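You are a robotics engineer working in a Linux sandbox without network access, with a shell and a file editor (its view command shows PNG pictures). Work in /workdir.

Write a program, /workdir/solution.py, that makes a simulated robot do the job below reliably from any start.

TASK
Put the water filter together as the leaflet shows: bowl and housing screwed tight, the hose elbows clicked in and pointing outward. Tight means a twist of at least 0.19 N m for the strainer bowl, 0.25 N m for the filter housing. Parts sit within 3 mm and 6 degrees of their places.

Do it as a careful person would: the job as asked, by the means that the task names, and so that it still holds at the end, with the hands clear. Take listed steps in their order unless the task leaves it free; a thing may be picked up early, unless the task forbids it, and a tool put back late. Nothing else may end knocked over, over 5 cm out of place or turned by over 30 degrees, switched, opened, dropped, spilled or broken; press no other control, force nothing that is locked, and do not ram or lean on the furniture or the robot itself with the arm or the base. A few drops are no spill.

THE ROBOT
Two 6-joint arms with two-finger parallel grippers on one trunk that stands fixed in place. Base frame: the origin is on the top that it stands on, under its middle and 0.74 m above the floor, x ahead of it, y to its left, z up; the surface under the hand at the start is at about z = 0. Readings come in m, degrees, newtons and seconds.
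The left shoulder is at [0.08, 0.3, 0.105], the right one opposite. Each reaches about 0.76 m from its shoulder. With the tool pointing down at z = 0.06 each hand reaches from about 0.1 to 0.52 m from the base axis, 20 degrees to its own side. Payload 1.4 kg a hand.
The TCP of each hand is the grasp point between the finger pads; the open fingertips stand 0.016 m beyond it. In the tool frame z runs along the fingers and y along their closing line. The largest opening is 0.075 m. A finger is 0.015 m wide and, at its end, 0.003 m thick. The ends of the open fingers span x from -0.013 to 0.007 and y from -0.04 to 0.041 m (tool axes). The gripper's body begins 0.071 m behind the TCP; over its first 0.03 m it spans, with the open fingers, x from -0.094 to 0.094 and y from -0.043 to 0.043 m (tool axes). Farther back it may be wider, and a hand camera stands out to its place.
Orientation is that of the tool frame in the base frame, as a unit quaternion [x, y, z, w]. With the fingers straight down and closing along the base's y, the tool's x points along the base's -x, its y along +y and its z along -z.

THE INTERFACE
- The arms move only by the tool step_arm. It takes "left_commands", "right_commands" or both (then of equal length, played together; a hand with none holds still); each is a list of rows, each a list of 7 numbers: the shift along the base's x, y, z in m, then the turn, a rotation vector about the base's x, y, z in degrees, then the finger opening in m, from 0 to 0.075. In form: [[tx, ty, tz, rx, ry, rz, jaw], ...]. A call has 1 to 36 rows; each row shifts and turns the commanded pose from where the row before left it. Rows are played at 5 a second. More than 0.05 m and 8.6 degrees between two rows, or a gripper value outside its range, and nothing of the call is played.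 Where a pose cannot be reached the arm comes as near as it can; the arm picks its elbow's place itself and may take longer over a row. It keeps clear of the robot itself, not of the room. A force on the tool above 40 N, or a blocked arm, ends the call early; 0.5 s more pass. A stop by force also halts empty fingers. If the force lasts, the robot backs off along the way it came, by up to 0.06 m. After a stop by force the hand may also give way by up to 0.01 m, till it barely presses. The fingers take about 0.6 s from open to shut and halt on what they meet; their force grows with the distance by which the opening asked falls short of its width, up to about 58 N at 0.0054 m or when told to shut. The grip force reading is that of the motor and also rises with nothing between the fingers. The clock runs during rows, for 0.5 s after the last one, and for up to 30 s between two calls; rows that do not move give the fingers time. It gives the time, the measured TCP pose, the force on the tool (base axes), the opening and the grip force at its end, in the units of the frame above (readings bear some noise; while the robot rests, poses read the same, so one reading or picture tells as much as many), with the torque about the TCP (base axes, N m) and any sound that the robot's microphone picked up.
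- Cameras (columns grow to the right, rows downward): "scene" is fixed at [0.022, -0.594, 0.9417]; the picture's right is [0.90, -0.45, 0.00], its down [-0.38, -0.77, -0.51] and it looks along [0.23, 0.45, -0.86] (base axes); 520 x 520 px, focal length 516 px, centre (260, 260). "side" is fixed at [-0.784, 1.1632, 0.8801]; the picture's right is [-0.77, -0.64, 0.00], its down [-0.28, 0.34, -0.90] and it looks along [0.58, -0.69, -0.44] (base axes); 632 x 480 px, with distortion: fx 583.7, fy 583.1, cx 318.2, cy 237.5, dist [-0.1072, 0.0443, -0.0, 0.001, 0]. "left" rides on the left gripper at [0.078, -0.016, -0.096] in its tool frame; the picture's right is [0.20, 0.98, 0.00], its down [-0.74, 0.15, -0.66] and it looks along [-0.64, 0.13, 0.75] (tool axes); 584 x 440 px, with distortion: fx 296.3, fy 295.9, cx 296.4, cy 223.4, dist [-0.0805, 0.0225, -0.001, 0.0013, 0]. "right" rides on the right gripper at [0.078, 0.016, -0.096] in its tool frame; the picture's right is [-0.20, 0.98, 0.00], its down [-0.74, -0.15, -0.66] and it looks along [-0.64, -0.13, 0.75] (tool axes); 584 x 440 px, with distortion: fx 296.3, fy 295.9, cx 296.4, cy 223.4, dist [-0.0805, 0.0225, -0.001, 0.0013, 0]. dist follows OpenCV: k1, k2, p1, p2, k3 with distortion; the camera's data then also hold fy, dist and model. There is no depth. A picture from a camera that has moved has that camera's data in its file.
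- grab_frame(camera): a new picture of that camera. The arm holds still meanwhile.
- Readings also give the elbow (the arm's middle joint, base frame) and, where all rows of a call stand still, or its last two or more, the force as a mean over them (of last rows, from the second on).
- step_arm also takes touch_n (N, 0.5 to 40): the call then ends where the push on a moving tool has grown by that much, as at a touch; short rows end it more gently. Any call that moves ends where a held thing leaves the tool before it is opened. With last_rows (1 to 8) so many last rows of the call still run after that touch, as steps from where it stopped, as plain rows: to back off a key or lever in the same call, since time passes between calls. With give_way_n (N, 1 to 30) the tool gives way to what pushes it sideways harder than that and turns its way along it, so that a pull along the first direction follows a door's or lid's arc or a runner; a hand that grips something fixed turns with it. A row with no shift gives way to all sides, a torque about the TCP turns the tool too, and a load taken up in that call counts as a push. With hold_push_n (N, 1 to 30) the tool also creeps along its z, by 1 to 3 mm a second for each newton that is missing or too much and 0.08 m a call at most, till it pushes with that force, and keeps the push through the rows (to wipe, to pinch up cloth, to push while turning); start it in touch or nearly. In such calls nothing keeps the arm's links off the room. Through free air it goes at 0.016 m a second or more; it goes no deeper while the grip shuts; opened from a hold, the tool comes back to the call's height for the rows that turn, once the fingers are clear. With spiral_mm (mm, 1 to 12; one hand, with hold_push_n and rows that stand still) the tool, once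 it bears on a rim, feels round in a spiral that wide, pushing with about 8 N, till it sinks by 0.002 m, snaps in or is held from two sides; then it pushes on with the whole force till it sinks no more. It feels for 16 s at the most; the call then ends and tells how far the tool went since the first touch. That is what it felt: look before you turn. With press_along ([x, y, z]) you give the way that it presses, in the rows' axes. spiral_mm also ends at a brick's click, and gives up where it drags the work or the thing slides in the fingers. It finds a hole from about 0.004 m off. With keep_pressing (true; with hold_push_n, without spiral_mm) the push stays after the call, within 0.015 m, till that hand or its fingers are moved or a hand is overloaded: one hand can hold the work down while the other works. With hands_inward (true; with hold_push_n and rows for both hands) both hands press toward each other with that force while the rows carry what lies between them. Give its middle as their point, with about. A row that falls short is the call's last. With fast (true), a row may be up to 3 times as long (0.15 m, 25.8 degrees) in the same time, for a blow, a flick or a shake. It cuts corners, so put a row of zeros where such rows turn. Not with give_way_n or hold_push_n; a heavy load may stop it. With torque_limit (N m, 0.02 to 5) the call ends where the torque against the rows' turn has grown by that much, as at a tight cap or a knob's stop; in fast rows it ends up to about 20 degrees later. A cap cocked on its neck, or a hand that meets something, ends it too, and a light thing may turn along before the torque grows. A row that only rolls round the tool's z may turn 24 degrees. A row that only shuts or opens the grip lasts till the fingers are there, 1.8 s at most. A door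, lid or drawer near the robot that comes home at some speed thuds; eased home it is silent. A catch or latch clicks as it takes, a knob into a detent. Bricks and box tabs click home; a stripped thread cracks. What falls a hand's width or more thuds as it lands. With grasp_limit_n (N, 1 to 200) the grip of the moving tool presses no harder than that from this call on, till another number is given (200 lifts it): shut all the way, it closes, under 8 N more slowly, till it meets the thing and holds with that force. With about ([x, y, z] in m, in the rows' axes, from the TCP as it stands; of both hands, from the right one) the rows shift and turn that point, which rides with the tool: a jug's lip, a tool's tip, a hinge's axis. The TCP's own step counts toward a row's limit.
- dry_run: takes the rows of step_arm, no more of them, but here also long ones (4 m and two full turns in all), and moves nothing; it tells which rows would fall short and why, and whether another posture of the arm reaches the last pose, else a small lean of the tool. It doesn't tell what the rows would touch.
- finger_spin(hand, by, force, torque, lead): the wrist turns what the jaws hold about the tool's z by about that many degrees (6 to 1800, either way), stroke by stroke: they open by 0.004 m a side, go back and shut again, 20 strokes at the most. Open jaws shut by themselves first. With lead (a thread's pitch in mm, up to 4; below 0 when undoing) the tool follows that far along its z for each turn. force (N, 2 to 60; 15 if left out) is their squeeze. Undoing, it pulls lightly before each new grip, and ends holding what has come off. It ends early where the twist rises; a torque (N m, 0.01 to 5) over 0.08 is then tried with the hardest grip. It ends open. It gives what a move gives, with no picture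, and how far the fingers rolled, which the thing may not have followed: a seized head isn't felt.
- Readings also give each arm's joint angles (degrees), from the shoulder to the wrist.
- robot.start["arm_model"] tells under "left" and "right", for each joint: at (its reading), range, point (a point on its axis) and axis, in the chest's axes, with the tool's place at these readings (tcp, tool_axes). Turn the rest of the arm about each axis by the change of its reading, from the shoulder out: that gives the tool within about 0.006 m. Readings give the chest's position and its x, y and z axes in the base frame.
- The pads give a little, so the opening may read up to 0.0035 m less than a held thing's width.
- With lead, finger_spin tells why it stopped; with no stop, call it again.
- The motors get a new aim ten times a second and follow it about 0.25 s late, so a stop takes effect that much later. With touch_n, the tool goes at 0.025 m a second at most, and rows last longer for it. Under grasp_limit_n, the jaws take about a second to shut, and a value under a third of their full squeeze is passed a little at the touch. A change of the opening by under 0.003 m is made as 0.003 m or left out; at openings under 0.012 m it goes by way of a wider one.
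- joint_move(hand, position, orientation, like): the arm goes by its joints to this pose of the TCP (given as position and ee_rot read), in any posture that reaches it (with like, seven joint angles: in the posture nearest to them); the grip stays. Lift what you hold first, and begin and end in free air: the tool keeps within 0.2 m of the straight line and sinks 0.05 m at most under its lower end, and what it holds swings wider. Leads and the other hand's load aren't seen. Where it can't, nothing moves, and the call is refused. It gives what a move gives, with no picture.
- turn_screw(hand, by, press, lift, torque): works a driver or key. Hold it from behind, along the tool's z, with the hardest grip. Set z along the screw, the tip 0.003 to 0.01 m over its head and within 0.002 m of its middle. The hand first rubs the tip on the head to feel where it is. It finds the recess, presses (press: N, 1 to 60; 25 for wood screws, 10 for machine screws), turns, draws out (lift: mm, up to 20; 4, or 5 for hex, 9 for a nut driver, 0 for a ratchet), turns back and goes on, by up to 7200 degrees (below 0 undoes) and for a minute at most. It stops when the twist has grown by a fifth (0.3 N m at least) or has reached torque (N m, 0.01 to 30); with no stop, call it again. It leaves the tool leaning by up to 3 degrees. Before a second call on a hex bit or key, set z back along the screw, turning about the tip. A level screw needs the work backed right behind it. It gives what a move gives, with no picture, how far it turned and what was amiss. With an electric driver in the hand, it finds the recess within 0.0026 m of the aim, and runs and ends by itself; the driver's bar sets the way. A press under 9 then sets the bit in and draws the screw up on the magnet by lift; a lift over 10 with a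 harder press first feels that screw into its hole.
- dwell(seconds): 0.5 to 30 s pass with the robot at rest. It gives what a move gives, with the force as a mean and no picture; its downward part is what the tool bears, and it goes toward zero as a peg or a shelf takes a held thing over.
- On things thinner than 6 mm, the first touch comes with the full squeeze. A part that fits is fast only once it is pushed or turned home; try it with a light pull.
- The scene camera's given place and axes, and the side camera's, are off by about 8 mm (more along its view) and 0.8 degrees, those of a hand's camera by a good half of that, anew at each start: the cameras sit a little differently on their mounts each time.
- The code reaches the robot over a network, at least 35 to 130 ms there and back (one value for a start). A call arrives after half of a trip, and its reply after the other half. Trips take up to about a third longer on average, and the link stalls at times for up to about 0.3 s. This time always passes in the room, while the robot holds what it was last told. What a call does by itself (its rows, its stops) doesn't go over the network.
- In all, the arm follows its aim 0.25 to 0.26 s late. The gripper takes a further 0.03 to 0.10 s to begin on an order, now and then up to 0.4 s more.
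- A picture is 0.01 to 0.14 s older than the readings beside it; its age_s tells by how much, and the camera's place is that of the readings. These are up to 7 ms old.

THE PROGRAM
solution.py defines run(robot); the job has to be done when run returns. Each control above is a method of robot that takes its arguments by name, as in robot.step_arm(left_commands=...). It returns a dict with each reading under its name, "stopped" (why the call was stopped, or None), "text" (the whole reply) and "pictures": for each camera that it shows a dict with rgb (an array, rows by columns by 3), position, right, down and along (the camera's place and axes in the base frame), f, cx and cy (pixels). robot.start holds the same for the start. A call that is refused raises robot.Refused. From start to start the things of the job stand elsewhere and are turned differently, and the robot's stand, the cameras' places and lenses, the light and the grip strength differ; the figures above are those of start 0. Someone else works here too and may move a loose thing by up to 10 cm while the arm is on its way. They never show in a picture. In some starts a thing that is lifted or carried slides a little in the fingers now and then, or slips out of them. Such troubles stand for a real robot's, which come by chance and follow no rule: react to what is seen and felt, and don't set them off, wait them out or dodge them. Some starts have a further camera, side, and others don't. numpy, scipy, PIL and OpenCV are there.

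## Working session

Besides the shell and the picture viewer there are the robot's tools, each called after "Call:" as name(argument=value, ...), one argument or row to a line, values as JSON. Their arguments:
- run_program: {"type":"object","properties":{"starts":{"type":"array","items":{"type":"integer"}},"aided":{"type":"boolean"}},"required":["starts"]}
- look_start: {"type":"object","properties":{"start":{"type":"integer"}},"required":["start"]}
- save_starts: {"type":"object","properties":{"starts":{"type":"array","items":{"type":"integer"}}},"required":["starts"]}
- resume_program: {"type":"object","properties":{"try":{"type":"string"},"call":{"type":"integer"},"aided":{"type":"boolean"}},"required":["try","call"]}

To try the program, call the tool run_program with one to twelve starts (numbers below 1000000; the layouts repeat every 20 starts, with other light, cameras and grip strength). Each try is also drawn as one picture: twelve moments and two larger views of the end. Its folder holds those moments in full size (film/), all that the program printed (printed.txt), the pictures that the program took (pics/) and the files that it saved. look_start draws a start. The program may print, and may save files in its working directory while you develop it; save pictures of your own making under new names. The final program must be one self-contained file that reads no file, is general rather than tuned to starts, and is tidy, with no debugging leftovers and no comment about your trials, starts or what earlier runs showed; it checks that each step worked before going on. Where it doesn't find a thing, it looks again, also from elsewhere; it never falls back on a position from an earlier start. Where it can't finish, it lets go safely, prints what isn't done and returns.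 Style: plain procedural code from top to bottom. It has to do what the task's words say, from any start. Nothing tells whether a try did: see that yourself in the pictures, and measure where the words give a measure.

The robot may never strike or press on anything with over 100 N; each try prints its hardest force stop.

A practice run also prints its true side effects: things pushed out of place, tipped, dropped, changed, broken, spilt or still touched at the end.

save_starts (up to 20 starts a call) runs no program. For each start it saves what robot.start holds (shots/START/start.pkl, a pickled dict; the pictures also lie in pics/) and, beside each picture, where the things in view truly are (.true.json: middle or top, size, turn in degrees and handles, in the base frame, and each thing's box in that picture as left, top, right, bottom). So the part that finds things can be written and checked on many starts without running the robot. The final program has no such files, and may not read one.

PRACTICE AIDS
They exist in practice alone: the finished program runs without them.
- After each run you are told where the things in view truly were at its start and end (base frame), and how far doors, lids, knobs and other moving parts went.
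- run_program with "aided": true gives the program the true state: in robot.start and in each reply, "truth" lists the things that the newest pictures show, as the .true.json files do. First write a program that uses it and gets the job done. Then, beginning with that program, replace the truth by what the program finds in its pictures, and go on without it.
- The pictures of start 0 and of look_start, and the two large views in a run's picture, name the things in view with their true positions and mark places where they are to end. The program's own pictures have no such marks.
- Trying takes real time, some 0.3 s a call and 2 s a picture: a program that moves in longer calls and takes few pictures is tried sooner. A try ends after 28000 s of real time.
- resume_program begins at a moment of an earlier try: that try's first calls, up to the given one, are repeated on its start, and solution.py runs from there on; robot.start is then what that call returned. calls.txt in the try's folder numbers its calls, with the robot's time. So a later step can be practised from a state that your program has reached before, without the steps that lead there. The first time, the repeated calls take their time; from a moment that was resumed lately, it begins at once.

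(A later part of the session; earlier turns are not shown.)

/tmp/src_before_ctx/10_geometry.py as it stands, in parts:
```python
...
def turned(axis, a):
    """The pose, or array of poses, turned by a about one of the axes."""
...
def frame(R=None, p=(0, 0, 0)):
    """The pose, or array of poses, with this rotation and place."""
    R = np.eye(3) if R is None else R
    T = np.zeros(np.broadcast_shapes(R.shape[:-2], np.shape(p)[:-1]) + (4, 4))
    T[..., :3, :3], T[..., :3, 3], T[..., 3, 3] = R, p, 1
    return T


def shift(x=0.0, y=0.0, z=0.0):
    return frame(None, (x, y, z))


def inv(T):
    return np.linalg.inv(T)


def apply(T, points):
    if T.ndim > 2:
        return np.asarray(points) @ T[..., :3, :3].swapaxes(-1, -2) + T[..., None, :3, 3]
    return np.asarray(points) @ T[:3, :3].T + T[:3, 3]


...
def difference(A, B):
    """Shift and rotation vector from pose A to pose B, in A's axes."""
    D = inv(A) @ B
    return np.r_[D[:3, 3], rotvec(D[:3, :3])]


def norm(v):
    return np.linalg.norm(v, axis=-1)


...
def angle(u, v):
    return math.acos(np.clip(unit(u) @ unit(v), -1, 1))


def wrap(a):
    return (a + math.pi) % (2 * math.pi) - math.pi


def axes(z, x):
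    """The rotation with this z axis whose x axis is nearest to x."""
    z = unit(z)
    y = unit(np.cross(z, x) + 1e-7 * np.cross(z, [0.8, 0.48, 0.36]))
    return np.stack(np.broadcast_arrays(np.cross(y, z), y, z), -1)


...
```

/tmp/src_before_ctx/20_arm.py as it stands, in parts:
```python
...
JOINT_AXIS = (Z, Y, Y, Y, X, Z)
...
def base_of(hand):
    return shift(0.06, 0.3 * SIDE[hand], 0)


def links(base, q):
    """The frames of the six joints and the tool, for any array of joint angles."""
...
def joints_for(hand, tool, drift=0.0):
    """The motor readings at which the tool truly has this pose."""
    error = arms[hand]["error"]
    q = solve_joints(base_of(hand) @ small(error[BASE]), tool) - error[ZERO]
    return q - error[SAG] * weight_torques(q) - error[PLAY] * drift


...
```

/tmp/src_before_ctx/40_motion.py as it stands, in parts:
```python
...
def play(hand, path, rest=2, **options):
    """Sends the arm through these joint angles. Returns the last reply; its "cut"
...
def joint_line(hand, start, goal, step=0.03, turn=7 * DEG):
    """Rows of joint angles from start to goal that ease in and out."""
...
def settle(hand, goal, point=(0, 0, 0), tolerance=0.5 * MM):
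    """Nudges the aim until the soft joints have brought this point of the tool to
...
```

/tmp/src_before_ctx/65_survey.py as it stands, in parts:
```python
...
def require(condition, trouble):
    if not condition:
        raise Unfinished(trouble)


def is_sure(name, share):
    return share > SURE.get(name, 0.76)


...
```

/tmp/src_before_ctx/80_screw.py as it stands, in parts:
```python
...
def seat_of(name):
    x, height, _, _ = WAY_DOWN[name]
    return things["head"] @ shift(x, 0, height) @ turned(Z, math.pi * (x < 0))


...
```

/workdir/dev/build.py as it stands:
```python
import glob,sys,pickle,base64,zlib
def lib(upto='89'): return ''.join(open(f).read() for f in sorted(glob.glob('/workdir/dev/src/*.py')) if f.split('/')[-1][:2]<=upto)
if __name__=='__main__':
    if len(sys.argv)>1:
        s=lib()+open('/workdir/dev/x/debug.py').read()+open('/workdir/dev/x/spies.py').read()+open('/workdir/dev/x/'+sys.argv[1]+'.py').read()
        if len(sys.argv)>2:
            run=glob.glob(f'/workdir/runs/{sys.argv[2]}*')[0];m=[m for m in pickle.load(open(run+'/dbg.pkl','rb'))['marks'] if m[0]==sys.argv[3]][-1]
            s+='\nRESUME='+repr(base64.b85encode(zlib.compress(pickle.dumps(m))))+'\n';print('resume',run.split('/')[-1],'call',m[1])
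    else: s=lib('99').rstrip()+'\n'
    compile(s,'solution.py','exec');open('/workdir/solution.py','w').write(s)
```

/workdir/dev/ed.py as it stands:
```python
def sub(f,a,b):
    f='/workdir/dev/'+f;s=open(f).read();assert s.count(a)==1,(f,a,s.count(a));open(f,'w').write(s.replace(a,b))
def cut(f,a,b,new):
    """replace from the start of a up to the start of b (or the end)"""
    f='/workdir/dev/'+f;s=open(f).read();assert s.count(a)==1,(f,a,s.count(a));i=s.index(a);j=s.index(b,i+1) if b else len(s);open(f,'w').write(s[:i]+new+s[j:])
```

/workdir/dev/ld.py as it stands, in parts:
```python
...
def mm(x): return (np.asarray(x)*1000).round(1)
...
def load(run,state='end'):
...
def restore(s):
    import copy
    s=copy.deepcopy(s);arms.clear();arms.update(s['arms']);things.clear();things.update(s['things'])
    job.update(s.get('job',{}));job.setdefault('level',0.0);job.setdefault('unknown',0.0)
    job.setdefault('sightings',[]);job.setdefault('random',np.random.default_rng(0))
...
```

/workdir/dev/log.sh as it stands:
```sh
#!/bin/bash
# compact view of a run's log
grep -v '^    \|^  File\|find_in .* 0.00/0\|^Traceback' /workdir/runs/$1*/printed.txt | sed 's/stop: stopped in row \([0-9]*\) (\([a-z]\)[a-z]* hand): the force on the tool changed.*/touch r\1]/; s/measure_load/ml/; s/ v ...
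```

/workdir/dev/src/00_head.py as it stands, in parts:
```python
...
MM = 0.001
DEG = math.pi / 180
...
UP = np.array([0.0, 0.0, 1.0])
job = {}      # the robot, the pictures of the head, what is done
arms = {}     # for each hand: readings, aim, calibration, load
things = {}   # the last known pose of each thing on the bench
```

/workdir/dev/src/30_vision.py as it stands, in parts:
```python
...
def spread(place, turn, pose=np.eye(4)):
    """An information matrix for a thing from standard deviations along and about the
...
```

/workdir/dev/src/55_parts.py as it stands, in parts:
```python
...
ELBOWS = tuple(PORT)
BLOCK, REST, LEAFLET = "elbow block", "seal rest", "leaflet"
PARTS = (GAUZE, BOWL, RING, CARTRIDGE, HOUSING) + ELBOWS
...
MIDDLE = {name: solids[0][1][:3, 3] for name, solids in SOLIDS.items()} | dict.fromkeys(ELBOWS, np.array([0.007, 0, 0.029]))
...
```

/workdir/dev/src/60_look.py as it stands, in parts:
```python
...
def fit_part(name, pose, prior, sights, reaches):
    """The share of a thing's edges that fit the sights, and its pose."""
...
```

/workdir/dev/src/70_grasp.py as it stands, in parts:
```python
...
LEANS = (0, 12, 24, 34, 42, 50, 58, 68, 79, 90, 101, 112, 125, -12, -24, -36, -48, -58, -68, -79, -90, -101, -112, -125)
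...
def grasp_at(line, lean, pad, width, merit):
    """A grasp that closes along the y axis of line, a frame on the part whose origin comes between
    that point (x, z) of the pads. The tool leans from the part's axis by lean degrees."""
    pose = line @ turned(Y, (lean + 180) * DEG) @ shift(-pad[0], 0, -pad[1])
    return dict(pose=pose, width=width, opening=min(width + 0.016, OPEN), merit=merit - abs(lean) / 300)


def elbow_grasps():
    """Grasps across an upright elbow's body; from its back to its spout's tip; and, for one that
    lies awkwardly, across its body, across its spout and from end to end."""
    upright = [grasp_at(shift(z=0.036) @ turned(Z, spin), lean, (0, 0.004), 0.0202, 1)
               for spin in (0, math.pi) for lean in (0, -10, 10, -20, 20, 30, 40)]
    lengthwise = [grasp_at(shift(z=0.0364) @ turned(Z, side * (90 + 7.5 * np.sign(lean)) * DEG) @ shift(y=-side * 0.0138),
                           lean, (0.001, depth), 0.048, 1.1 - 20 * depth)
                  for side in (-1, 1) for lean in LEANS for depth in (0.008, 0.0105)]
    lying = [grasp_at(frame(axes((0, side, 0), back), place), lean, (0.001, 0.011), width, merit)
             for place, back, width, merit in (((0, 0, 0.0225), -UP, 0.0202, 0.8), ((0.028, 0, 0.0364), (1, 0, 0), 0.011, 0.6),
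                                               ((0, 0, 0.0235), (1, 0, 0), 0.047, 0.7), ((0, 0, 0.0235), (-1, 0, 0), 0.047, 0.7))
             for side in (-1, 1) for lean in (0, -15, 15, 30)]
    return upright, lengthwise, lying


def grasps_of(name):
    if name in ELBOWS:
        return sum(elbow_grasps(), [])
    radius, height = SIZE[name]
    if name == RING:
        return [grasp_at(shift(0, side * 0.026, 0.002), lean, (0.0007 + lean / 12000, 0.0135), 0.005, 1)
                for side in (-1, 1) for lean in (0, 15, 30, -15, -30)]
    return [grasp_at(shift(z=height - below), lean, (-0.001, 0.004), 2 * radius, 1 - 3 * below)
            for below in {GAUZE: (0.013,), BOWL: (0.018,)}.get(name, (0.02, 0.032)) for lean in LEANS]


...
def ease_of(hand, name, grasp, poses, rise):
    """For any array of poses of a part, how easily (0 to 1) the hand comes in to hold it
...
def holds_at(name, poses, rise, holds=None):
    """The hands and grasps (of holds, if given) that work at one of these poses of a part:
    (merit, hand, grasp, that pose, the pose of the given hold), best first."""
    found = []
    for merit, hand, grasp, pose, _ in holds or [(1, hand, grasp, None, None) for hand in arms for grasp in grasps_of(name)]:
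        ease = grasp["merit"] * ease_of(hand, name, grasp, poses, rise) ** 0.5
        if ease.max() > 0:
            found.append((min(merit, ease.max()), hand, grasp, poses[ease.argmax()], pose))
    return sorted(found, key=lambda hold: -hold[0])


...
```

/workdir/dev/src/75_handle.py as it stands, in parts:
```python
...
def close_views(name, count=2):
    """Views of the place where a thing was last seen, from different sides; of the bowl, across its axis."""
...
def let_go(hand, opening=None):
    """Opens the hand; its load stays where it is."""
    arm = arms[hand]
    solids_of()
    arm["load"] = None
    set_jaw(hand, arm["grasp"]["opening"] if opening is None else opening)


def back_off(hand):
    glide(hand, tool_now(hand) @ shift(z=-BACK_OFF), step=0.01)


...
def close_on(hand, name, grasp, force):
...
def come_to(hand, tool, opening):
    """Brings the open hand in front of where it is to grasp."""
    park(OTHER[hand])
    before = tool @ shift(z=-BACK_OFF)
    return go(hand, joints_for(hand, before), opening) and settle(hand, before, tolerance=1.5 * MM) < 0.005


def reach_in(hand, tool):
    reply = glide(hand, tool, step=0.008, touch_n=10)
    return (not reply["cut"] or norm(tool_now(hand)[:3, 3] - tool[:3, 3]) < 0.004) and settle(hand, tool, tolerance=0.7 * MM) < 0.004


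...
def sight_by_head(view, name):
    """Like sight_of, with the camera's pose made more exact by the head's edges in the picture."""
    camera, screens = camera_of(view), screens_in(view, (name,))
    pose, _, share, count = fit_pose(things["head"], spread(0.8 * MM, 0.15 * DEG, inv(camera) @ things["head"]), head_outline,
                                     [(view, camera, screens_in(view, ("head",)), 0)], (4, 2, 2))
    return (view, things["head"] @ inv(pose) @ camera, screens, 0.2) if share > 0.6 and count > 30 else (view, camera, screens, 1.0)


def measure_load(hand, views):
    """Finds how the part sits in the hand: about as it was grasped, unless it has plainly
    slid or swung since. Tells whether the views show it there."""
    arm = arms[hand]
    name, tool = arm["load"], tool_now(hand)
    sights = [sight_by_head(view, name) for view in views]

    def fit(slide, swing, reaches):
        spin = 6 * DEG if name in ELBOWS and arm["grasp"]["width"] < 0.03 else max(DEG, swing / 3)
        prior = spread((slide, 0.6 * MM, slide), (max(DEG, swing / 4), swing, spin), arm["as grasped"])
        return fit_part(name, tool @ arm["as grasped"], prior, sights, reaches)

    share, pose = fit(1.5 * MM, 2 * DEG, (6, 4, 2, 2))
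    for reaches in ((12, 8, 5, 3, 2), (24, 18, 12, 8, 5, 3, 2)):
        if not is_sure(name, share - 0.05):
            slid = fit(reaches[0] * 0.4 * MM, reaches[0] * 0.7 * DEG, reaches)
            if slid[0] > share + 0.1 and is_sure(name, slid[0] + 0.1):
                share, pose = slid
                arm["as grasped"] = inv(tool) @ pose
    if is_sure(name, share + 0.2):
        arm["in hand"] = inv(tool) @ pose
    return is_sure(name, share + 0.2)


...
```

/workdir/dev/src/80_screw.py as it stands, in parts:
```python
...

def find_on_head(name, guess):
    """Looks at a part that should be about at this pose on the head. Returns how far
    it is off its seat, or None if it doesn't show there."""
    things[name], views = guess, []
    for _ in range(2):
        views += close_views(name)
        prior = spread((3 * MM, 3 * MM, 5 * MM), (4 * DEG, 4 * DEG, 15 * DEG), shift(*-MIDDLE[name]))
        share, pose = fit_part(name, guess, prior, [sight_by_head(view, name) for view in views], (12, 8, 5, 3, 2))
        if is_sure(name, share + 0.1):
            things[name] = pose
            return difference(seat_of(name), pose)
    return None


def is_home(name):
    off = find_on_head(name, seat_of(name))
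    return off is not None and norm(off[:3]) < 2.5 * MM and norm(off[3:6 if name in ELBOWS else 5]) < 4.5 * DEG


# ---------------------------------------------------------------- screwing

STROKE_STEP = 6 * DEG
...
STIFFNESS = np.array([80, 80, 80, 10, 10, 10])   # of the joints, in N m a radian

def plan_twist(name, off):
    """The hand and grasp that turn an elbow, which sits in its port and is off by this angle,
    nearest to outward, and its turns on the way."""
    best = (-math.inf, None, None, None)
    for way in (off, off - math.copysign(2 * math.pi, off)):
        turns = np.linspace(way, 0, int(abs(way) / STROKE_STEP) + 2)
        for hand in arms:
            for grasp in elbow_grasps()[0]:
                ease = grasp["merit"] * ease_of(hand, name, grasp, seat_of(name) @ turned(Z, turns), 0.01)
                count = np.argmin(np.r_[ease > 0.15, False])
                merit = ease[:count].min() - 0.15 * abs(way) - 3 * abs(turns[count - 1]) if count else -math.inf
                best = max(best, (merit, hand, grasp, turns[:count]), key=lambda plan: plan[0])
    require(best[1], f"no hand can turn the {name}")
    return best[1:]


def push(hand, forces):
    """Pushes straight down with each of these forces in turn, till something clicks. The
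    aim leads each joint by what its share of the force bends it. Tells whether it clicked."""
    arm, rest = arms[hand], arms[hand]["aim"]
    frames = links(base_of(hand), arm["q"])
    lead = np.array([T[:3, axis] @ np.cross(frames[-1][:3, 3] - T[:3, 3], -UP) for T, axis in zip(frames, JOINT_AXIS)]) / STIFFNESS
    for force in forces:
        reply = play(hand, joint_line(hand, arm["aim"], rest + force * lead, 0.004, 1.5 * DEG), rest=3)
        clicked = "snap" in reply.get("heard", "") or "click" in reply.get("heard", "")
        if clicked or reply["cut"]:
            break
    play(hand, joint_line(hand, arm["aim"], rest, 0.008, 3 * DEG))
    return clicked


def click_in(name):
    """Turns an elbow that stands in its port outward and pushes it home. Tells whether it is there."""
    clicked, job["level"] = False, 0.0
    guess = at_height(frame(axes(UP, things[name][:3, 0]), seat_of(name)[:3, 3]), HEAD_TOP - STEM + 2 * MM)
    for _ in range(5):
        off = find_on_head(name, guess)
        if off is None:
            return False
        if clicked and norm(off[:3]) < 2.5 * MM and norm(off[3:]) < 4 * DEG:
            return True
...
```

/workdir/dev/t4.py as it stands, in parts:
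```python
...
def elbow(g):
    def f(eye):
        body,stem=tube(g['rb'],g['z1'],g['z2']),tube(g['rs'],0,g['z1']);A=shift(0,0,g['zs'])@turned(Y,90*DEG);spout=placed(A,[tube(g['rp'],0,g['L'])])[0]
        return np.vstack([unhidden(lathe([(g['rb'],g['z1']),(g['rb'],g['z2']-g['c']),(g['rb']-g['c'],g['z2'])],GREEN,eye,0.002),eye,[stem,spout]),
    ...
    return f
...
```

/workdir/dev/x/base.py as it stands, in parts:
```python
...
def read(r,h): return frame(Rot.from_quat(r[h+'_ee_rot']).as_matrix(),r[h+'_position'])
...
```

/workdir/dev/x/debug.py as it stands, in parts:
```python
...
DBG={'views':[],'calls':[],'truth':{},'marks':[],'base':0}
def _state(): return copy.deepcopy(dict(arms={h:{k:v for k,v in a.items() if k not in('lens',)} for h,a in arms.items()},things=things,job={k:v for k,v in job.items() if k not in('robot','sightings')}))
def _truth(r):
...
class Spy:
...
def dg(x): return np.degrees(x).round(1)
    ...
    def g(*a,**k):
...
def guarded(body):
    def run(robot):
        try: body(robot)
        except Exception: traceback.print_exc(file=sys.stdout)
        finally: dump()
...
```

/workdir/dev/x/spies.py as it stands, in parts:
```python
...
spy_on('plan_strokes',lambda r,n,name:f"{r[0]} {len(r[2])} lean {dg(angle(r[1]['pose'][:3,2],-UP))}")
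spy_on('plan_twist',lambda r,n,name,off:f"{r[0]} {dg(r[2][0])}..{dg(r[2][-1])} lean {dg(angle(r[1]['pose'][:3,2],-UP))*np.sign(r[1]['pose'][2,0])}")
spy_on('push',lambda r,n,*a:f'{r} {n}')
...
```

```bash
cd /workdir/dev; python3 - <<'E'
from ed import *
cut('src/80_screw.py','def find_on_head(','def is_home(','''def find_on_head(name, guess):
    """Looks at a part that should be about at this pose on the head; an elbow may be turned any way in its port.
    Returns how far it is off its seat, or None if it doesn't show there."""
    things[name], views, guesses = guess, [], [guess]
    prior = spread((3 * MM, 3 * MM, 5 * MM), (4 * DEG, 4 * DEG, 15 * DEG), shift(*-MIDDLE[name]))
    if name in ELBOWS:
        prior = spread((0.5 * MM, 0.5 * MM, 4 * MM), (1.5 * DEG, 1.5 * DEG, 15 * DEG), shift(z=-0.012))
        guesses += [shift(z=up) @ guess @ turned(Z, a * DEG) for up in (0, 0.008) for a in range(10, 360, 20)]
    for _ in range(3):
        views += close_views(name)
        sights = [sight_by_head(view, name) for view in views[-4:]]
        for start in guesses:
            share, pose = fit_part(name, start, prior, sights, (12, 8, 5, 3, 2))
            if is_sure(name, share + 0.08):
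                things[name] = pose
                return difference(seat_of(name), pose)
    return None


''')
cut('src/80_screw.py','def plan_twist(',None,'''def plan_twist(name, off):
    """The hand and grasp that turn an elbow, which sits in its port and is off by this angle,
    nearest to outward, and its turns on the way."""
    best = (-math.inf, None, None, None)
    for way, hand, grasp in product((off, off - math.copysign(2 * math.pi, off)), arms, upright_grasps()):
        turns = np.linspace(way, 0, int(abs(way) / STROKE_STEP) + 2)
        ease = grasp["merit"] * ease_of(hand, name, grasp, seat_of(name) @ turned(Z, turns), 0.01)
        count = np.argmin(np.r_[ease > 0.2, False])
        if count > 2 or count == len(turns):
            merit = ease[:count].min() - 0.15 * abs(way) - 3 * abs(turns[count - 1])
            best = max(best, (merit, hand, grasp, turns[:count]), key=lambda plan: plan[0])
    require(best[1], f"no hand can turn the {name}")
    return best[1:]


def push(hand, point, forces):
    """Pushes straight down at this point of the tool with each of these forces in turn, till something
    clicks. The aim leads each joint by what its share of the force bends it. Tells whether it clicked."""
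    arm, rest = arms[hand], arms[hand]["aim"]
    frames = links(base_of(hand), arm["q"])
    lead = np.array([T[:3, axis] @ np.cross(apply(frames[-1], point) - T[:3, 3], -UP) for T, axis in zip(frames, JOINT_AXIS)])
    for force in forces:
        reply = play(hand, joint_line(hand, arm["aim"], rest + force * lead / STIFFNESS, 0.004, 1.5 * DEG), rest=3)
        clicked = "snap" in reply.get("heard", "") or "click" in reply.get("heard", "")
        if clicked or reply["cut"]:
            break
    play(hand, joint_line(hand, arm["aim"], rest, 0.008, 3 * DEG))
    return clicked


def click_in(name):
    """Turns an elbow that stands in its port outward and pushes it home. Tells whether it is there."""
    clicked, job["level"] = False, 0.0
    for _ in range(8):
        off = find_on_head(name, shift(z=MM) @ frame(axes(UP, things[name][:3, 0]), seat_of(name)[:3, 3]))
        if off is None:
            return False
        if clicked and norm(off[:3]) < 2.5 * MM and norm(off[3:]) < 3 * DEG:
            return True
        hand, grasp, turns = plan_twist(name, off[5])
        tools = shift(z=off[2]) @ seat_of(name) @ turned(Z, turns) @ grasp["pose"]
        require(come_to(hand, tools[0], grasp["opening"]), f"the hand doesn't get to the {name} to turn it")
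        if reach_in(hand, tools[0]) and close_on(hand, name, grasp, 45):
            play(hand, list(joints_for(hand, tools)))
            settle(hand, tools[-1])
            if abs(turns[-1]) < DEG and not clicked:
                clicked = push(hand, inv(grasp["pose"])[:3, 3], (8, 14, 20, 26, 32))
        let_go(hand, grasp["opening"])
        back_off(hand)
    return False


''')
cut('src/70_grasp.py','def elbow_grasps(','def grasps_of(','''def lengthwise_grasp(side, lean, depth, skew, merit):
    """A grasp from an elbow's back to the tip of its spout."""
    line = shift(z=0.0364) @ turned(Z, side * (90 + skew) * DEG) @ shift(y=-side * 0.0138)
    return grasp_at(line, lean, (0.001, depth), 0.048, merit)


def upright_grasps():
    """Grasps from above for an elbow that stands."""
    return ([grasp_at(shift(z=0.036) @ turned(Z, spin), lean, (0, 0.004), 0.0202, 1)
             for spin in (0, math.pi) for lean in (0, -10, 10, -20, 20, 30, 40)]
            + [lengthwise_grasp(side, lean, 0.006, 0, 0.65) for side in (-1, 1) for lean in (0, -12, 12, 24, 36)])


def elbow_grasps():
    """For one that lies, there are grasps that serve to plug it in, and others, across its body,
    across its spout and from end to end, that serve only to lay it down in a better way."""
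    lengthwise = [lengthwise_grasp(side, lean, depth, 7.5 * np.sign(lean), 1.1 - 20 * depth)
                  for side in (-1, 1) for lean in LEANS for depth in (0.008, 0.0105)]
    others = [grasp_at(frame(axes((0, side, 0), back), place), lean, (0.001, 0.011), width, merit)
              for place, back, width, merit in (((0, 0, 0.0225), -UP, 0.0202, 0.8), ((0.028, 0, 0.0364), (1, 0, 0), 0.011, 0.6),
                                                ((0, 0, 0.0235), (1, 0, 0), 0.047, 0.7), ((0, 0, 0.0235), (-1, 0, 0), 0.047, 0.7))
              for side in (-1, 1) for lean in (0, -15, 15, 30)]
    return upright_grasps() + lengthwise + others


''')
sub('src/70_grasp.py','return sum(elbow_grasps(), [])','return elbow_grasps()')
sub('src/70_grasp.py','''        ease = grasp["merit"] * ease_of(hand, name, grasp, poses, rise) ** 0.5
        if ease.max() > 0:''','''        ease = grasp["merit"] * ease_of(hand, name, grasp, poses, rise) ** 0.5
        if name in ELBOWS:
            ease *= 0.93 + 0.07 * poses[:, :3, 0] @ poses[0, :3, 0]
        if ease.max() > 0:''')
sub('src/70_grasp.py','''(merit, hand, grasp, that pose, the pose of the given hold), best first."""''','''(merit, hand, grasp, that pose, the pose of the given hold), best first. An elbow's first pose is its best."""''')
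E
cat > t40.py <<'E'
exec(open('/workdir/dev/gfit.py').read())
D,V=load('021_start4');S=V[130]['state']
import time
for hx,hy in ((0.3,-0.05),(0.3,0.05),(0.35,0.0),(0.35,0.05),(0.35,-0.05),(0.26,0.0)):
  for name in ELBOWS:
    restore(S);things['head']=shift(hx,hy)@turned(Z,-math.pi/2)
    for n in PARTS: things[n]=seat_of(n)
    things[LEAFLET]=shift(hx+0.14,hy)@turned(Z,-math.pi/2)
    for n in (BLOCK,REST): del things[n]
    job['level']=0;out=[]
    for a in (-170,-130,-90,-50,0,50,90,130,155):
        s=str(a);a*=DEG
        for k in range(6):
            try: h,g,t=plan_twist(name,a)
            except Unfinished: s+='X';break
            a=wrap(t[-1]);s+=f"{h[0]}{'L' if g['width']>0.03 else 'u'}"+(f'{np.degrees(a):.0f}' if abs(a)>DEG else '')
            if abs(a)<DEG: break
        out.append(s)
    print(hx,hy,name[:5],' '.join(out),flush=True)
E
time python3 t40.py
```

```text
0.3 -0.05 green -170lu-35ru -130lu-24ru -90ru -50ru 0lu 50lu 90lu 130lu 155lu-35ru
0.3 -0.05 orang -170ru-88rL -130ru-89rL -90rL -50rL 0ru 50ru 90ru 130rL77ru 155rL83ru
0.3 0.05 green -170lu-23lu -130lu-6lu -90lu -50lu 0lu 50lu 90lu 130lu 155lu
0.3 0.05 orang -170ru-106ru-94lu-70rL -130ru-106ru-95ru-106ru-95ru-106ru-95 -90lu-72rL -50rL 0lL 50ru6lL 90lu108lu91lu109lu86ru74ru11 130rL95rL136rL94rL136rL94rL136 155X
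0.35 0.0 green -170lu-29lu -130lu-12lu -90lu-6lu -50lu-6lu 0lu 50lu 90lu 130lu 155lu
0.35 0.0 orang -170ru-123ru-111ru-129ru-112ru-129ru-112 -130ru-112ru-130ru-112ru-130ru-112ru-130 -90rL-36rL -50rL 0ru 50ru 90rL132rL90rL132rL90rL132rL90 130rL89rL136rL89rL136rL89rL136 155X
0.35 0.05 green -170lu-23lu -130lu-6lu -90lu -50lu 0lu 50lu 90lu 130lu 155lu
0.35 0.05 orang -170ru-129ru-111ru-129ru-112ru-129ru-112 -130ru-112ru-130ru-112ru-130ru-112ru-130 -90X -50rL 0ru 50ru6ru 90rL120rL91rL127rL93rL122rL93 130rL95rL130rL95rL130rL94rL130 155X
0.35 -0.05 green -170lu-41lL -130lu-30lu -90ru-12lu -50ru-11lu 0lu 50lu 90lu 130lu 155lu-41lL
0.35 -0.05 orang -170ru-117ru172ru-118ru171ru-118ru171 -130ru-112ru-130ru-112ru-130ru-112ru-130 -90rL -50rL 0ru 50ru 90rL72ru48ru 130rL83rL71ru53ru 155X
0.26 0.0 green -170lu-29lu -130lu-24lu -90ru-12lu -50lu 0lu 50lu 90lu 130lu 155lu-29lu
0.26 0.0 orang -170ru-88rL-35rL -130ru-89rL-35rL -90rL-36rL -50rL 0ru 50ru 90ru6ru 130rL89ru6ru 155rL95lu83ru6ru
real	3m31.088s
user	3m23.415s
sys	0m7.427s
```

```bash
cd /workdir/dev; python3 - <<'E'
from ed import *
cut('src/80_screw.py','def plan_twist(','def push(','''def plan_twist(name, off):
    """Plans the twists that turn an elbow, which sits in its port and is off by this angle, outward.
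    Returns the hand and the grasp for the first of them, and the elbow's turns on its way."""
    holds, best = list(product(arms, upright_grasps() + spout_grasps())), (100, None, None, None)
    cannot_push = np.array([grasp["width"] < 0.015 for _, grasp in holds])
    for way in [off] + [off - math.copysign(2 * math.pi, off)] * bool(abs(off) > 20 * DEG):
        turns = np.linspace(way, 0, int(abs(way) / STROKE_STEP) + 2)
        eases = np.array([grasp["merit"] * ease_of(hand, name, grasp, seat_of(name) @ turned(Z, turns), 0.01) for hand, grasp in holds])
        ahead = np.zeros(len(turns))
        for k in reversed(range(len(turns) - 1)):
            trouble = (np.minimum.accumulate(eases[:, k:], 1)[:, 1:] + 1e-6) ** -0.5 + ahead[k + 1:]
            trouble[:, -1] += 2 * cannot_push
            ahead[k] = trouble.min()
        hold, steps = np.unravel_index(trouble.argmin(), trouble.shape)
        best = min(best, (ahead[0] + 0.1 * abs(way), *holds[hold], turns[:steps + 2]), key=lambda plan: plan[0])
    require(best[1], f"no hand can turn the {name}")
    return best[1:]


''')
sub('src/80_screw.py','if abs(turns[-1]) < DEG and not clicked:','if turns[-1] == 0 and grasp["width"] > 0.015 and not clicked:')
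sub('src/70_grasp.py','def elbow_grasps(','''def spout_grasps():
    """Grasps that serve only to turn a standing elbow."""
    return [grasp_at(shift(0.03, 0, 0.0364) @ turned(X, roll * DEG) @ turned(Z, spin), lean, (0, 0.009), 0.011, 0.6)
            for roll in (0, -23, 23) for spin in (0, math.pi) for lean in (0, -20, 20, 40)]


def elbow_grasps(''')
sub('t40.py',"{'L' if g['width']>0.03 else 'u'}","{'L' if g['width']>0.03 else 'u' if g['width']>0.015 else 's'}")
sub('t40.py',"  for name in ELBOWS:","  for name in ELBOWS[1:]:")
sub('t40.py',"(-170,-130,-90,-50,0,50,90,130,155)","(-170,-130,-90,-50,0,90,155)")
E
time python3 t40.py
```

```text
0.3 -0.05 orang -170rs-88rL -130rs-89rL -90rL -50rL 0ru 90ru 155rL83ru
0.3 0.05 orang -170ru-147rs-70rL -130rs-71rL -90lu-72rL -50rL 0lL 90rs12lL 155rL119rs18lL
0.35 0.0 orang -170ru-141rs-82rL -130rs-83rL -90rs-84rL -50rL 0ru 90rs24ru 155X
0.35 0.05 orang -170ru-141rs-76rL -130rs-77rL -90rs-78rL -50rL 0ru 90rs30ru 155ls149rs36ru
0.35 -0.05 orang -170rs-88rL -130rs-89rL -90rL -50rL 0ru 90rs42ru 155X
0.26 0.0 orang -170rs-82rL -130rs-77rL -90rs-72rL -50rL 0ru 90rs36ru 155rL125rs36ru
real	2m13.787s
user	2m8.360s
sys	0m4.711s
```

```bash
cd /workdir/dev; python3 - <<'E'
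from ed import *
sub('src/75_handle.py','        if not is_sure(name, share - 0.05):','        if len(views) > 1 and not is_sure(name, share - 0.05):')
sub('x/debug.py',"def _state():","""_log=open('log.txt','w');_print=print
def print(*a,**k): k.pop('file',None);_print(*a,file=_log,flush=True,**k)
def _state():""")
sub('x/debug.py',"except Exception: traceback.print_exc(file=sys.stdout)","except Exception as e: traceback.print_exc(file=_log);_print('EXC',repr(e),[m[0] for m in DBG['marks']][-1:])")
sub('x/spies.py',"lean {dg(angle(r[1]['pose'][:3,2],-UP))*np.sign(r[1]['pose'][2,0])}\")","w{r[1]['width']*1000:.0f} lean {dg(angle(r[1]['pose'][:3,2],-UP))*np.sign(r[1]['pose'][2,0])}\")")
sub('log.sh','printed.txt','log.txt')
E
python3 build.py full
```

```text
(no output)
```

Call:
run_program(
  starts=[6,7,8,10],
  aided=true,
)

```text
start 6: the program ran to its end; ended at 1865 s after 928 calls; force stops 0; side effects: none; picture: runs/022_start6/film.png
truly, at the start (base frame, m): gauze strainer middle [0.364, 0.333, 0.02], turned -1.0 degrees; seal ring middle [0.261, -0.311, 0.02], turned 127.0 degrees; filter cartridge middle [0.145, -0.226, 0.04], turned -65.0 degrees; strainer bowl middle [0.171, 0.324, 0.024], turned 1.0 degrees; filter housing middle [0.49, -0.316, 0.029], turned -69.0 degrees; hose elbow middle [0.475, 0.136, 0.008], turned -16.0 degrees; hose elbow middle [0.323, 0.209, 0.008], turned 38.0 degrees; elbow block middle [0.425, 0.29, 0.013], turned -90.0 degrees; seal rest middle [0.261, -0.311, 0.009], turned -53.0 degrees; filter leaflet middle [0.651, 0.055, 0.133], turned -88.0 degrees
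truly, at the end (base frame, m): gauze strainer middle [0.35, 0.048, 0.074], turned -55.0 degrees; seal ring middle [0.35, -0.046, 0.044], turned 120.0 degrees; filter cartridge middle [0.35, -0.046, 0.098], turned 97.0 degrees; strainer bowl middle [0.35, 0.048, 0.071], turned 129.0 degrees; filter housing middle [0.35, -0.045, 0.095], turned -174.0 degrees; hose elbow middle [0.35, 0.138, 0.047], turned -90.0 degrees; hose elbow middle [0.35, -0.138, 0.047], turned -90.0 degrees; seal rest middle [0.261, -0.311, 0.009], turned -53.0 degrees; elbow block middle [0.425, 0.29, 0.013], turned -90.0 degrees

start 7: the program ran to its end; ended at 966 s after 344 calls; force stops 0; side effects: none; picture: runs/022_start7/film.png
truly, at the start (base frame, m): gauze strainer middle [0.439, -0.096, 0.02], turned 34.0 degrees; seal ring middle [0.164, -0.298, 0.02], turned 77.0 degrees; filter cartridge middle [0.131, -0.165, 0.04], turned -65.0 degrees; strainer bowl middle [0.156, -0.087, 0.024], turned 106.0 degrees; filter housing middle [0.424, -0.25, 0.029], turned 127.0 degrees; hose elbow middle [0.448, 0.104, 0.008], turned 86.0 degrees; hose elbow middle [0.286, 0.262, 0.008], turned -88.0 degrees; elbow block middle [0.375, 0.24, 0.013], turned -90.0 degrees; seal rest middle [0.164, -0.298, 0.009], turned -103.0 degrees; filter leaflet middle [0.615, -0.043, 0.133], turned -88.0 degrees
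truly, at the end (base frame, m): gauze strainer middle [0.3, -0.001, 0.074], turned 66.0 degrees; seal ring middle [0.164, -0.298, 0.02], turned 77.0 degrees; filter cartridge middle [0.131, -0.165, 0.04], turned -65.0 degrees; strainer bowl middle [0.3, -0.002, 0.079], turned -2.0 degrees; filter housing middle [0.424, -0.25, 0.029], turned 127.0 degrees; hose elbow middle [0.448, 0.104, 0.008], turned 86.0 degrees; hose elbow middle [0.286, 0.262, 0.008], turned -88.0 degrees; elbow block middle [0.375, 0.24, 0.013], turned -90.0 degrees; seal rest middle [0.164, -0.298, 0.009], turned -103.0 degrees; filter leaflet middle [0.615, -0.043, 0.133], turned -88.0 degrees
EXC Unfinished('the strainer bowl was not found') ['strainer bowl on']

start 8: the program ran to its end; ended at 857 s after 329 calls; force stops 0; side effects: none; picture: runs/022_start8/film.png
truly, at the start (base frame, m): gauze strainer middle [0.46, -0.017, 0.02], turned -41.0 degrees; seal ring middle [0.247, -0.222, 0.02], turned 104.0 degrees; filter cartridge middle [0.482, -0.091, 0.04], turned 165.0 degrees; strainer bowl middle [0.379, 0.461, 0.024], turned 56.0 degrees; filter housing middle [0.451, -0.28, 0.029], turned 105.0 degrees; hose elbow middle [0.266, 0.175, 0.013], turned 131.0 degrees; hose elbow middle [0.26, 0.373, 0.031], turned 24.0 degrees; elbow block middle [0.297, 0.325, 0.013], turned -76.0 degrees; seal rest middle [0.247, -0.222, 0.009], turned -76.0 degrees; filter leaflet middle [0.639, -0.009, 0.133], turned -91.0 degrees
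truly, at the end (base frame, m): gauze strainer middle [0.35, 0.098, 0.074], turned -10.0 degrees; seal ring middle [0.351, 0.004, 0.053], turned 135.0 degrees; filter cartridge middle [0.482, -0.091, 0.04], turned 165.0 degrees; strainer bowl middle [0.35, 0.098, 0.071], turned 174.0 degrees; filter housing middle [0.451, -0.28, 0.029], turned 105.0 degrees; hose elbow middle [0.266, 0.175, 0.013], turned 131.0 degrees; hose elbow middle [0.26, 0.373, 0.031], turned 24.0 degrees; elbow block middle [0.297, 0.325, 0.013], turned -76.0 degrees; seal rest middle [0.247, -0.222, 0.009], turned -76.0 degrees; filter leaflet middle [0.639, -0.009, 0.133], turned -91.0 degrees
EXC Unfinished('no hand can get at the seal ring') ['seal ring on']

start 10: the program ran to its end; ended at 741 s after 289 calls; force stops 0; side effects: none; picture: runs/022_start10/film.png
truly, at the start (base frame, m): gauze strainer middle [0.501, 0.365, 0.02], turned -176.0 degrees; seal ring middle [0.268, -0.236, 0.02], turned 95.0 degrees; filter cartridge middle [0.21, -0.106, 0.04], turned -75.0 degrees; strainer bowl middle [0.146, 0.146, 0.024], turned 158.0 degrees; filter housing middle [0.412, -0.172, 0.029], turned 135.0 degrees; hose elbow middle [0.303, 0.312, 0.008], turned -66.0 degrees; hose elbow middle [0.465, 0.136, 0.008], turned 105.0 degrees; elbow block middle [0.375, 0.29, 0.013], turned -90.0 degrees; seal rest middle [0.268, -0.236, 0.009], turned -85.0 degrees; filter leaflet middle [0.623, 0.012, 0.133], turned -91.0 degrees
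truly, at the end (base frame, m): gauze strainer middle [0.3, 0.048, 0.074], turned 128.0 degrees; seal ring middle [0.3, -0.045, 0.052], turned 73.0 degrees; filter cartridge middle [0.21, -0.106, 0.04], turned -75.0 degrees; strainer bowl middle [0.3, 0.048, 0.071], turned -29.0 degrees; filter housing middle [0.448, -0.129, 0.029], turned 153.0 degrees; hose elbow middle [0.303, 0.312, 0.008], turned -66.0 degrees; hose elbow middle [0.465, 0.136, 0.008], turned 105.0 degrees; seal rest middle [0.268, -0.236, 0.009], turned -85.0 degrees; elbow block middle [0.375, 0.29, 0.013], turned -90.0 degrees; filter leaflet middle [0.623, 0.012, 0.133], turned -91.0 degrees
EXC Unfinished('no hand can get at the seal ring') ['seal ring on']
```

```bash
cd /workdir/dev; ./log.sh 022_start6 | grep -v "ml True\|close_on True\|mark.*on call" | tail -42; echo; ./log.sh 022_start7 | sed -n '/gauze done/,$p' | head -20; echo; ./log.sh 022_start8 | sed -n '/bowl on/,$p'; echo;  ./log.sh 022_start10 | sed -n '/bowl on/,$p'
```

```text
 plan_for cartridge left merit 0.76 lean 42 w38
 [ 369 touch r6]
 bring_down False at [1.3 3. 9.8]
 bring_down True at [0.4 0.3 0.6]
 find_on_head cartridge [-0.3 -0.3 -0.5] [-0.1 1.1 -0. ]
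== mark cartridge done call 412 view 73
 t 897.3 cpu 53
 find_open_end [(75, 0.0), (76, 3.0), (77, 3.0), (78, 3.0)]
 plan_for housing right merit 0.31 lean -90 w57
 [ 470 touch r4]
 bring_down True at [-1.8 1. 7.3]
 plan_strokes right 12 lean 16.0
 twist 0.04; twist 0.03; twist 0.01; twist 0.04; twist 0.05; twist -0.02; twist -0.05; twist 0.02; twist 0.04; twist 0.03; twist 0.05; twist 0.01; twist 0.07; twist 0.04; twist 0.01; twist 0.05; twist 0.2; twist 0.45; [ 574 touch r8]
 feel_top 0.9
== mark housing done call 575 view 84
 t 1260.8 cpu 65
 plan_for green elbow left merit 0.48 lean 90 w20 RELAY to [0.34 0.26 0.01] z[-0.5 0.9 0. ]
 [ 607 touch r9]
 plan_for green elbow left merit 0.66 lean -58 w48
 settle 2.7mm 8 calls
 [ 669 touch r3]
 bring_down False at [-0.9 -1. 16.6]
 [ 701 touch r4]
 bring_down False at [-1.5 -0.2 16.7]
 settle 2.0mm 8 calls
 bring_down True at [-1. 0.2 10. ]
 find_on_head green elbow [0. 0.3 1.3] [ 0.5 0.1 96.2]
 plan_twist left 96.2..0.0 w20 lean -20.0
 push True 4
 find_on_head green elbow [-0.2 0.1 -0.4] [-0. 0.2 -0.2]
== mark green elbow done call 792 view 110
 t 1616.8 cpu 86
 plan_for orange elbow left merit 0.35 lean -90 w11 RELAY to [0.23 0.19 0.01] z[-0.9 -0.5 0. ]
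 [ 815 touch r10]
 plan_for orange elbow right merit 0.67 lean 58 w48
 bring_down True at [ 0.1 -0.1 9.4]
 find_on_head orange elbow [-0.2 -0.1 1. ] [ -0.1 -0. -83.4]
 plan_twist right -83.4..0.0 w48 lean -0.0
 push True 5
 find_on_head orange elbow [-0.1 0.1 0. ] [-0. 0.3 -0. ]
== mark orange elbow done call 927 view 128
 t 1857.0 cpu 109

== mark gauze done call 139 view 41
 t 388.5 cpu 39
 find_open_end [(43, -0.0), (44, -0.0), (45, 2.0), (46, 2.4)]
 plan_for bowl left merit 0.77 lean 42 w48
 pick FAILED
 find_open_end [(48, -0.0), (49, -0.0), (50, 2.0), (51, 1.0), (52, 1.6)]
 plan_for bowl left merit 0.76 lean 42 w48
 close_on True gap 46.7 force 30.5
 [ 194 touch r5]
 bring_down True at [ 0.3 -0.7 10.5]
== mark bowl on call 196 view 54
 plan_strokes left 25 lean 16.0
 twist -0.02; twist 0.04; twist 0.08; twist 0.04; twist -0.01; twist 0.02; twist 0.01; twist None; twist -0.01; twist -0.08; twist -0.28; twist -0.11; twist -0.15; twist -0.33; twist -0.02; twist -0.02; twist 0.02; twist 0.02; find_in bowl 0.28/1
 find_in bowl 0.21/2
 find_in bowl 0.24/3
<run_path>.Unfinished: the bowl was not found

== mark bowl on call 202 view 55
 plan_strokes left 26 lean 8.0
 twist -0.02; twist 0.01; twist 0.05; twist 0.03; twist 0.0; twist 0.02; twist 0.1; twist 0.17; twist 0.22; twist 0.33; twist 0.46; [ 272 touch r9]
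 feel_top 0.2
== mark bowl done call 273 view 55
 t 753.1 cpu 51
 plan_for seal ring right merit 0.86 lean -15 w5
 close_on True gap 5.3 force 8.2
 ml True [59, 58] [ 0.1 -0.4 -0.2] [ 0.4 -0. -0. ]
 bring_down True at [ 0.1 1.3 16.4]
== mark seal ring on call 320 view 60
 find_on_head seal ring [0.1 0.3 8.2] [-15.5 9.7 -0. ]
<run_path>.Unfinished: no hand can get at the seal ring

== mark bowl on call 169 view 49
 plan_strokes left 23 lean 16.0
 twist -0.09; twist 0.01; twist 0.07; twist -0.01; twist -0.02; twist -0.02; twist -0.02; twist -0.04; twist 0.28; twist 0.42; [ 226 touch r9]
 feel_top 0.7
== mark bowl done call 227 view 49
 t 633.6 cpu 48
 plan_for seal ring right merit 0.94 lean -0 w5
 close_on True gap 5.5 force 7.7
 ml True [53, 52] [ 1.9 -0.4 1.7] [ 0.7 1.3 -0. ]
 ml True [55, 54] [ 1.9 -0.4 1.8] [0.6 1.2 0. ]
 [ 277 touch r5]
 bring_down True at [-0.7 1.4 18.3]
== mark seal ring on call 279 view 56
 find_on_head seal ring [-0. -0.2 7.9] [-13.2 -4.2 -0. ]
<run_path>.Unfinished: no hand can get at the seal ring
```

```bash
cd /workdir/dev; cat > calls.py <<'E'
from ld import *
def calls(run,a,b,hand,ref=None):
    D,V=load(run);base=D['base']
    for k in range(a,b):
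        name,kw,r=D['calls'][k-1-base]
        if hand+'_position' not in r or name=='grab_frame': print(k,name);continue
        rows=kw.get(hand+'_commands')
        if rows is None: continue
        s=np.array(rows).sum(0)
        print(k,len(rows),'cmd',mm(s[:3]),s[3:6].round(0),'jaw',mm(rows[-1][6]),{x:y for x,y in kw.items() if 'commands' not in x} or '','| p',mm(np.array(r[hand+'_position'])-(0 if ref is None else ref)),'gap',mm(r[hand+'_finger_gap']),'g',r[hand+'_grasp_force'],'F',r.get(hand+'_mean force',r[hand+'_force']),'T',r[hand+'_ft_torque'],r.get('heard',''),'STOP' if r['stopped'] else '')
if __name__=='__main__': calls(sys.argv[1],int(sys.argv[2]),int(sys.argv[3]),sys.argv[4])
E
python3 calls.py 022_start7 232 262 left | cut -c1-200
```

```text
232 4 cmd [0. 0. 0.] [0. 0. 0.] jaw 0.0 {'grasp_limit_n': 13} | p [297.7  -6.8  99.4] gap 46.9 g 14.9 F [0.48, -0.08, 0.3] T [0.09, 0.07, -0.01]  
233 27 cmd [ 5.3 -1.8 -2.6] [   3.   -2. -144.] jaw 0.0  | p [303.2  -7.8  98.1] gap 46.9 g 14.0 F [0.43, -0.01, 0.01] T [0.15, 0.23, 0.02]  
234 4 cmd [0. 0. 0.] [0. 0. 0.] jaw 64.0  | p [303.3  -7.8  98.1] gap 63.8 g 0.1 F [-0.06, -0.07, 0.11] T [0.02, -0.03, -0.01]  
235 27 cmd [-5.3  1.8  2.6] [ -3.   2. 144.] jaw 64.0  | p [297.3  -6.2 101. ] gap 63.8 g 0.0 F [-0.55, 0.77, -0.24] T [0.0, -0.02, -0.03]  
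236 4 cmd [0. 0. 0.] [0. 0. 0.] jaw 0.0 {'grasp_limit_n': 13} | p [297.9  -6.5  99.7] gap 47.7 g 9.1 F [0.13, 0.07, 0.01] T [0.02, 0.02, 0.06]  
237 27 cmd [ 5.3 -1.8 -2.6] [   3.   -2. -144.] jaw 0.0  | p [302.9  -8.2  98.1] gap 47.7 g 9.1 F [-0.54, 1.39, 0.08] T [-0.08, -0.09, 0.04]  
238 4 cmd [0. 0. 0.] [0. 0. 0.] jaw 64.0  | p [302.3  -7.8  98.3] gap 63.6 g 0.1 F [-0.33, 0.41, -0.12] T [-0.01, 0.0, -0.01]  
239 27 cmd [-5.3  1.8  2.6] [ -3.   2. 144.] jaw 64.0  | p [297.   -5.8 100.7] gap 63.6 g 0.0 F [-0.43, 0.66, -0.12] T [0.01, 0.0, -0.02]  
240 4 cmd [0. 0. 0.] [0. 0. 0.] jaw 0.0 {'grasp_limit_n': 13} | p [298.1  -6.4 101. ] gap 47.1 g 9.5 F [0.58, -0.27, 0.88] T [-0.03, -0.02, 0.03]  
241 27 cmd [ 5.3 -1.8 -2.6] [   3.   -2. -144.] jaw 0.0  | p [290.3 -24.1 100.6] gap 36.1 g 7.7 F [-3.84, -1.34, -0.03] T [-0.02, -0.04, -0.01]  
242 4 cmd [0. 0. 0.] [0. 0. 0.] jaw 64.0  | p [302.  -12.  100.1] gap 64.0 g 0.1 F [-0.88, 0.07, -0.32] T [-0.03, 0.01, -0.02]  
243 27 cmd [-5.3  1.8  2.6] [ -3.   2. 144.] jaw 64.0  | p [296.8  -5.7 100.4] gap 64.0 g 0.1 F [-0.36, 0.63, -0.26] T [-0.03, 0.01, 0.02]  
244 7 cmd [-11.7  -3.   43.3] [-0.  0. -0.] jaw 64.0  | p [285.4  -8.7 142.6] gap 64.0 g 0.0 F [-0.41, 0.81, -0.99] T [0.03, -0.02, 0.01]  
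245 31 cmd [24.6 11.9 -0.4] [  -7.   14. -143.] jaw 64.0  | p [309.6   2.5 144.4] gap 64.0 g 0.0 F [-0.59, 0.35, -0.47] T [0.01, -0.01, -0.03]  
246 2 cmd [ 1.5  0.8 -1.3] [ 0.  0. -0.] jaw 64.0  | p [311.3   3.3 143.3] gap 64.0 g 0.1 F [0.4, -0.7, -0.7] T [0.02, -0.02, 0.03]  
247 8 cmd [ -7.8 -10.6 -43.3] [-0.  0. -0.] jaw 64.0 {'touch_n': 10} | p [305.1  -6.1 100.4] gap 64.0 g 0.0 F [0.45, -0.33, 0.12] T [0.0, 0.03, -0.02]  
248 2 cmd [-2.6 -2.1 -0.4] [ 0.  0. -0.] jaw 64.0  | p [301.7  -8.7  98.3] gap 64.0 g 0.0 F [0.6, -0.1, 0.5] T [0.02, 0.01, 0.0]  
249 2 cmd [0.8 0.5 1.7] [-0. -0.  0.] jaw 64.0  | p [302.   -7.9  98.6] gap 64.0 g 0.0 F [-0.9, 0.8, -0.1] T [-0.01, -0.01, 0.01]  
250 2 cmd [1.  0.1 1.3] [-0. -0.  0.] jaw 64.0  | p [303.3  -7.7 100.4] gap 64.0 g 0.1 F [-0.1, 0.0, -0.2] T [0.01, -0.01, -0.04]  
251 4 cmd [0. 0. 0.] [0. 0. 0.] jaw 0.0 {'grasp_limit_n': 45} | p [303.1  -7.9 100.4] gap 46.7 g 43.2 F [-0.02, -0.11, 0.05] T [-0.04, -0.04, 0.04]  
252 27 cmd [-5.3  2.1 -0.8] [ -3.   2. 144.] jaw 0.0  | p [297.7  -6.6 101.1] gap 46.7 g 42.6 F [-1.26, 2.24, 0.26] T [-0.11, -0.01, -0.01]  
253 4 cmd [0. 0. 0.] [0. 0. 0.] jaw 64.0  | p [297.7  -6.8 101.1] gap 63.8 g 0.1 F [-0.56, 0.93, -0.09] T [0.02, -0.01, -0.02]  
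254 27 cmd [ 5.4 -1.8 -0.1] [   3.   -2. -144.] jaw 64.0  | p [303.2  -8.7 100.5] gap 63.8 g 0.0 F [-0.29, 0.45, -0.24] T [0.0, -0.01, -0.02]  
255 2 cmd [ 0.3  1.3 -0.5] [0. 0. 0.] jaw 64.0  | p [303.7  -7.2 100.1] gap 63.8 g 0.1 F [-2.3, 2.2, -0.5] T [-0.02, -0.04, 0.01]  
256 4 cmd [0. 0. 0.] [0. 0. 0.] jaw 0.0 {'grasp_limit_n': 45} | p [303.7  -7.6 100.3] gap 46.9 g 41.6 F [0.07, -0.25, 0.73] T [-0.12, 0.08, 0.04]  
257 27 cmd [-5.7  0.5  0.6] [ -4.   1. 144.] jaw 0.0  | p [297.6  -6.7 101.5] gap 46.9 g 41.0 F [0.02, 0.3, 0.75] T [0.19, 0.07, -0.02]  
258 4 cmd [0. 0. 0.] [0. 0. 0.] jaw 64.0  | p [297.6  -6.8 101.6] gap 63.8 g 0.1 F [0.3, -0.32, 0.17] T [0.0, -0.03, -0.03]  
259 27 cmd [ 5.4 -1.8 -0.1] [   3.   -2. -144.] jaw 64.0  | p [303.4  -8.1 101.1] gap 63.8 g 0.1 F [-1.07, 0.94, -0.82] T [0.0, 0.0, 0.02]  
260 2 cmd [ 0.1  0.7 -1.1] [ 0.  0. -0.] jaw 64.0  | p [303.2  -7.6  99.7] gap 63.8 g 0.0 F [-0.9, 1.1, -0.8] T [0.01, 0.03, 0.02]  
261 4 cmd [0. 0. 0.] [0. 0. 0.] jaw 0.0 {'grasp_limit_n': 45} | p [303.3  -8.   99.7] gap 46.5 g 43.5 F [-0.03, -0.15, 0.73] T [-0.04, 0.07, -0.05]  
```

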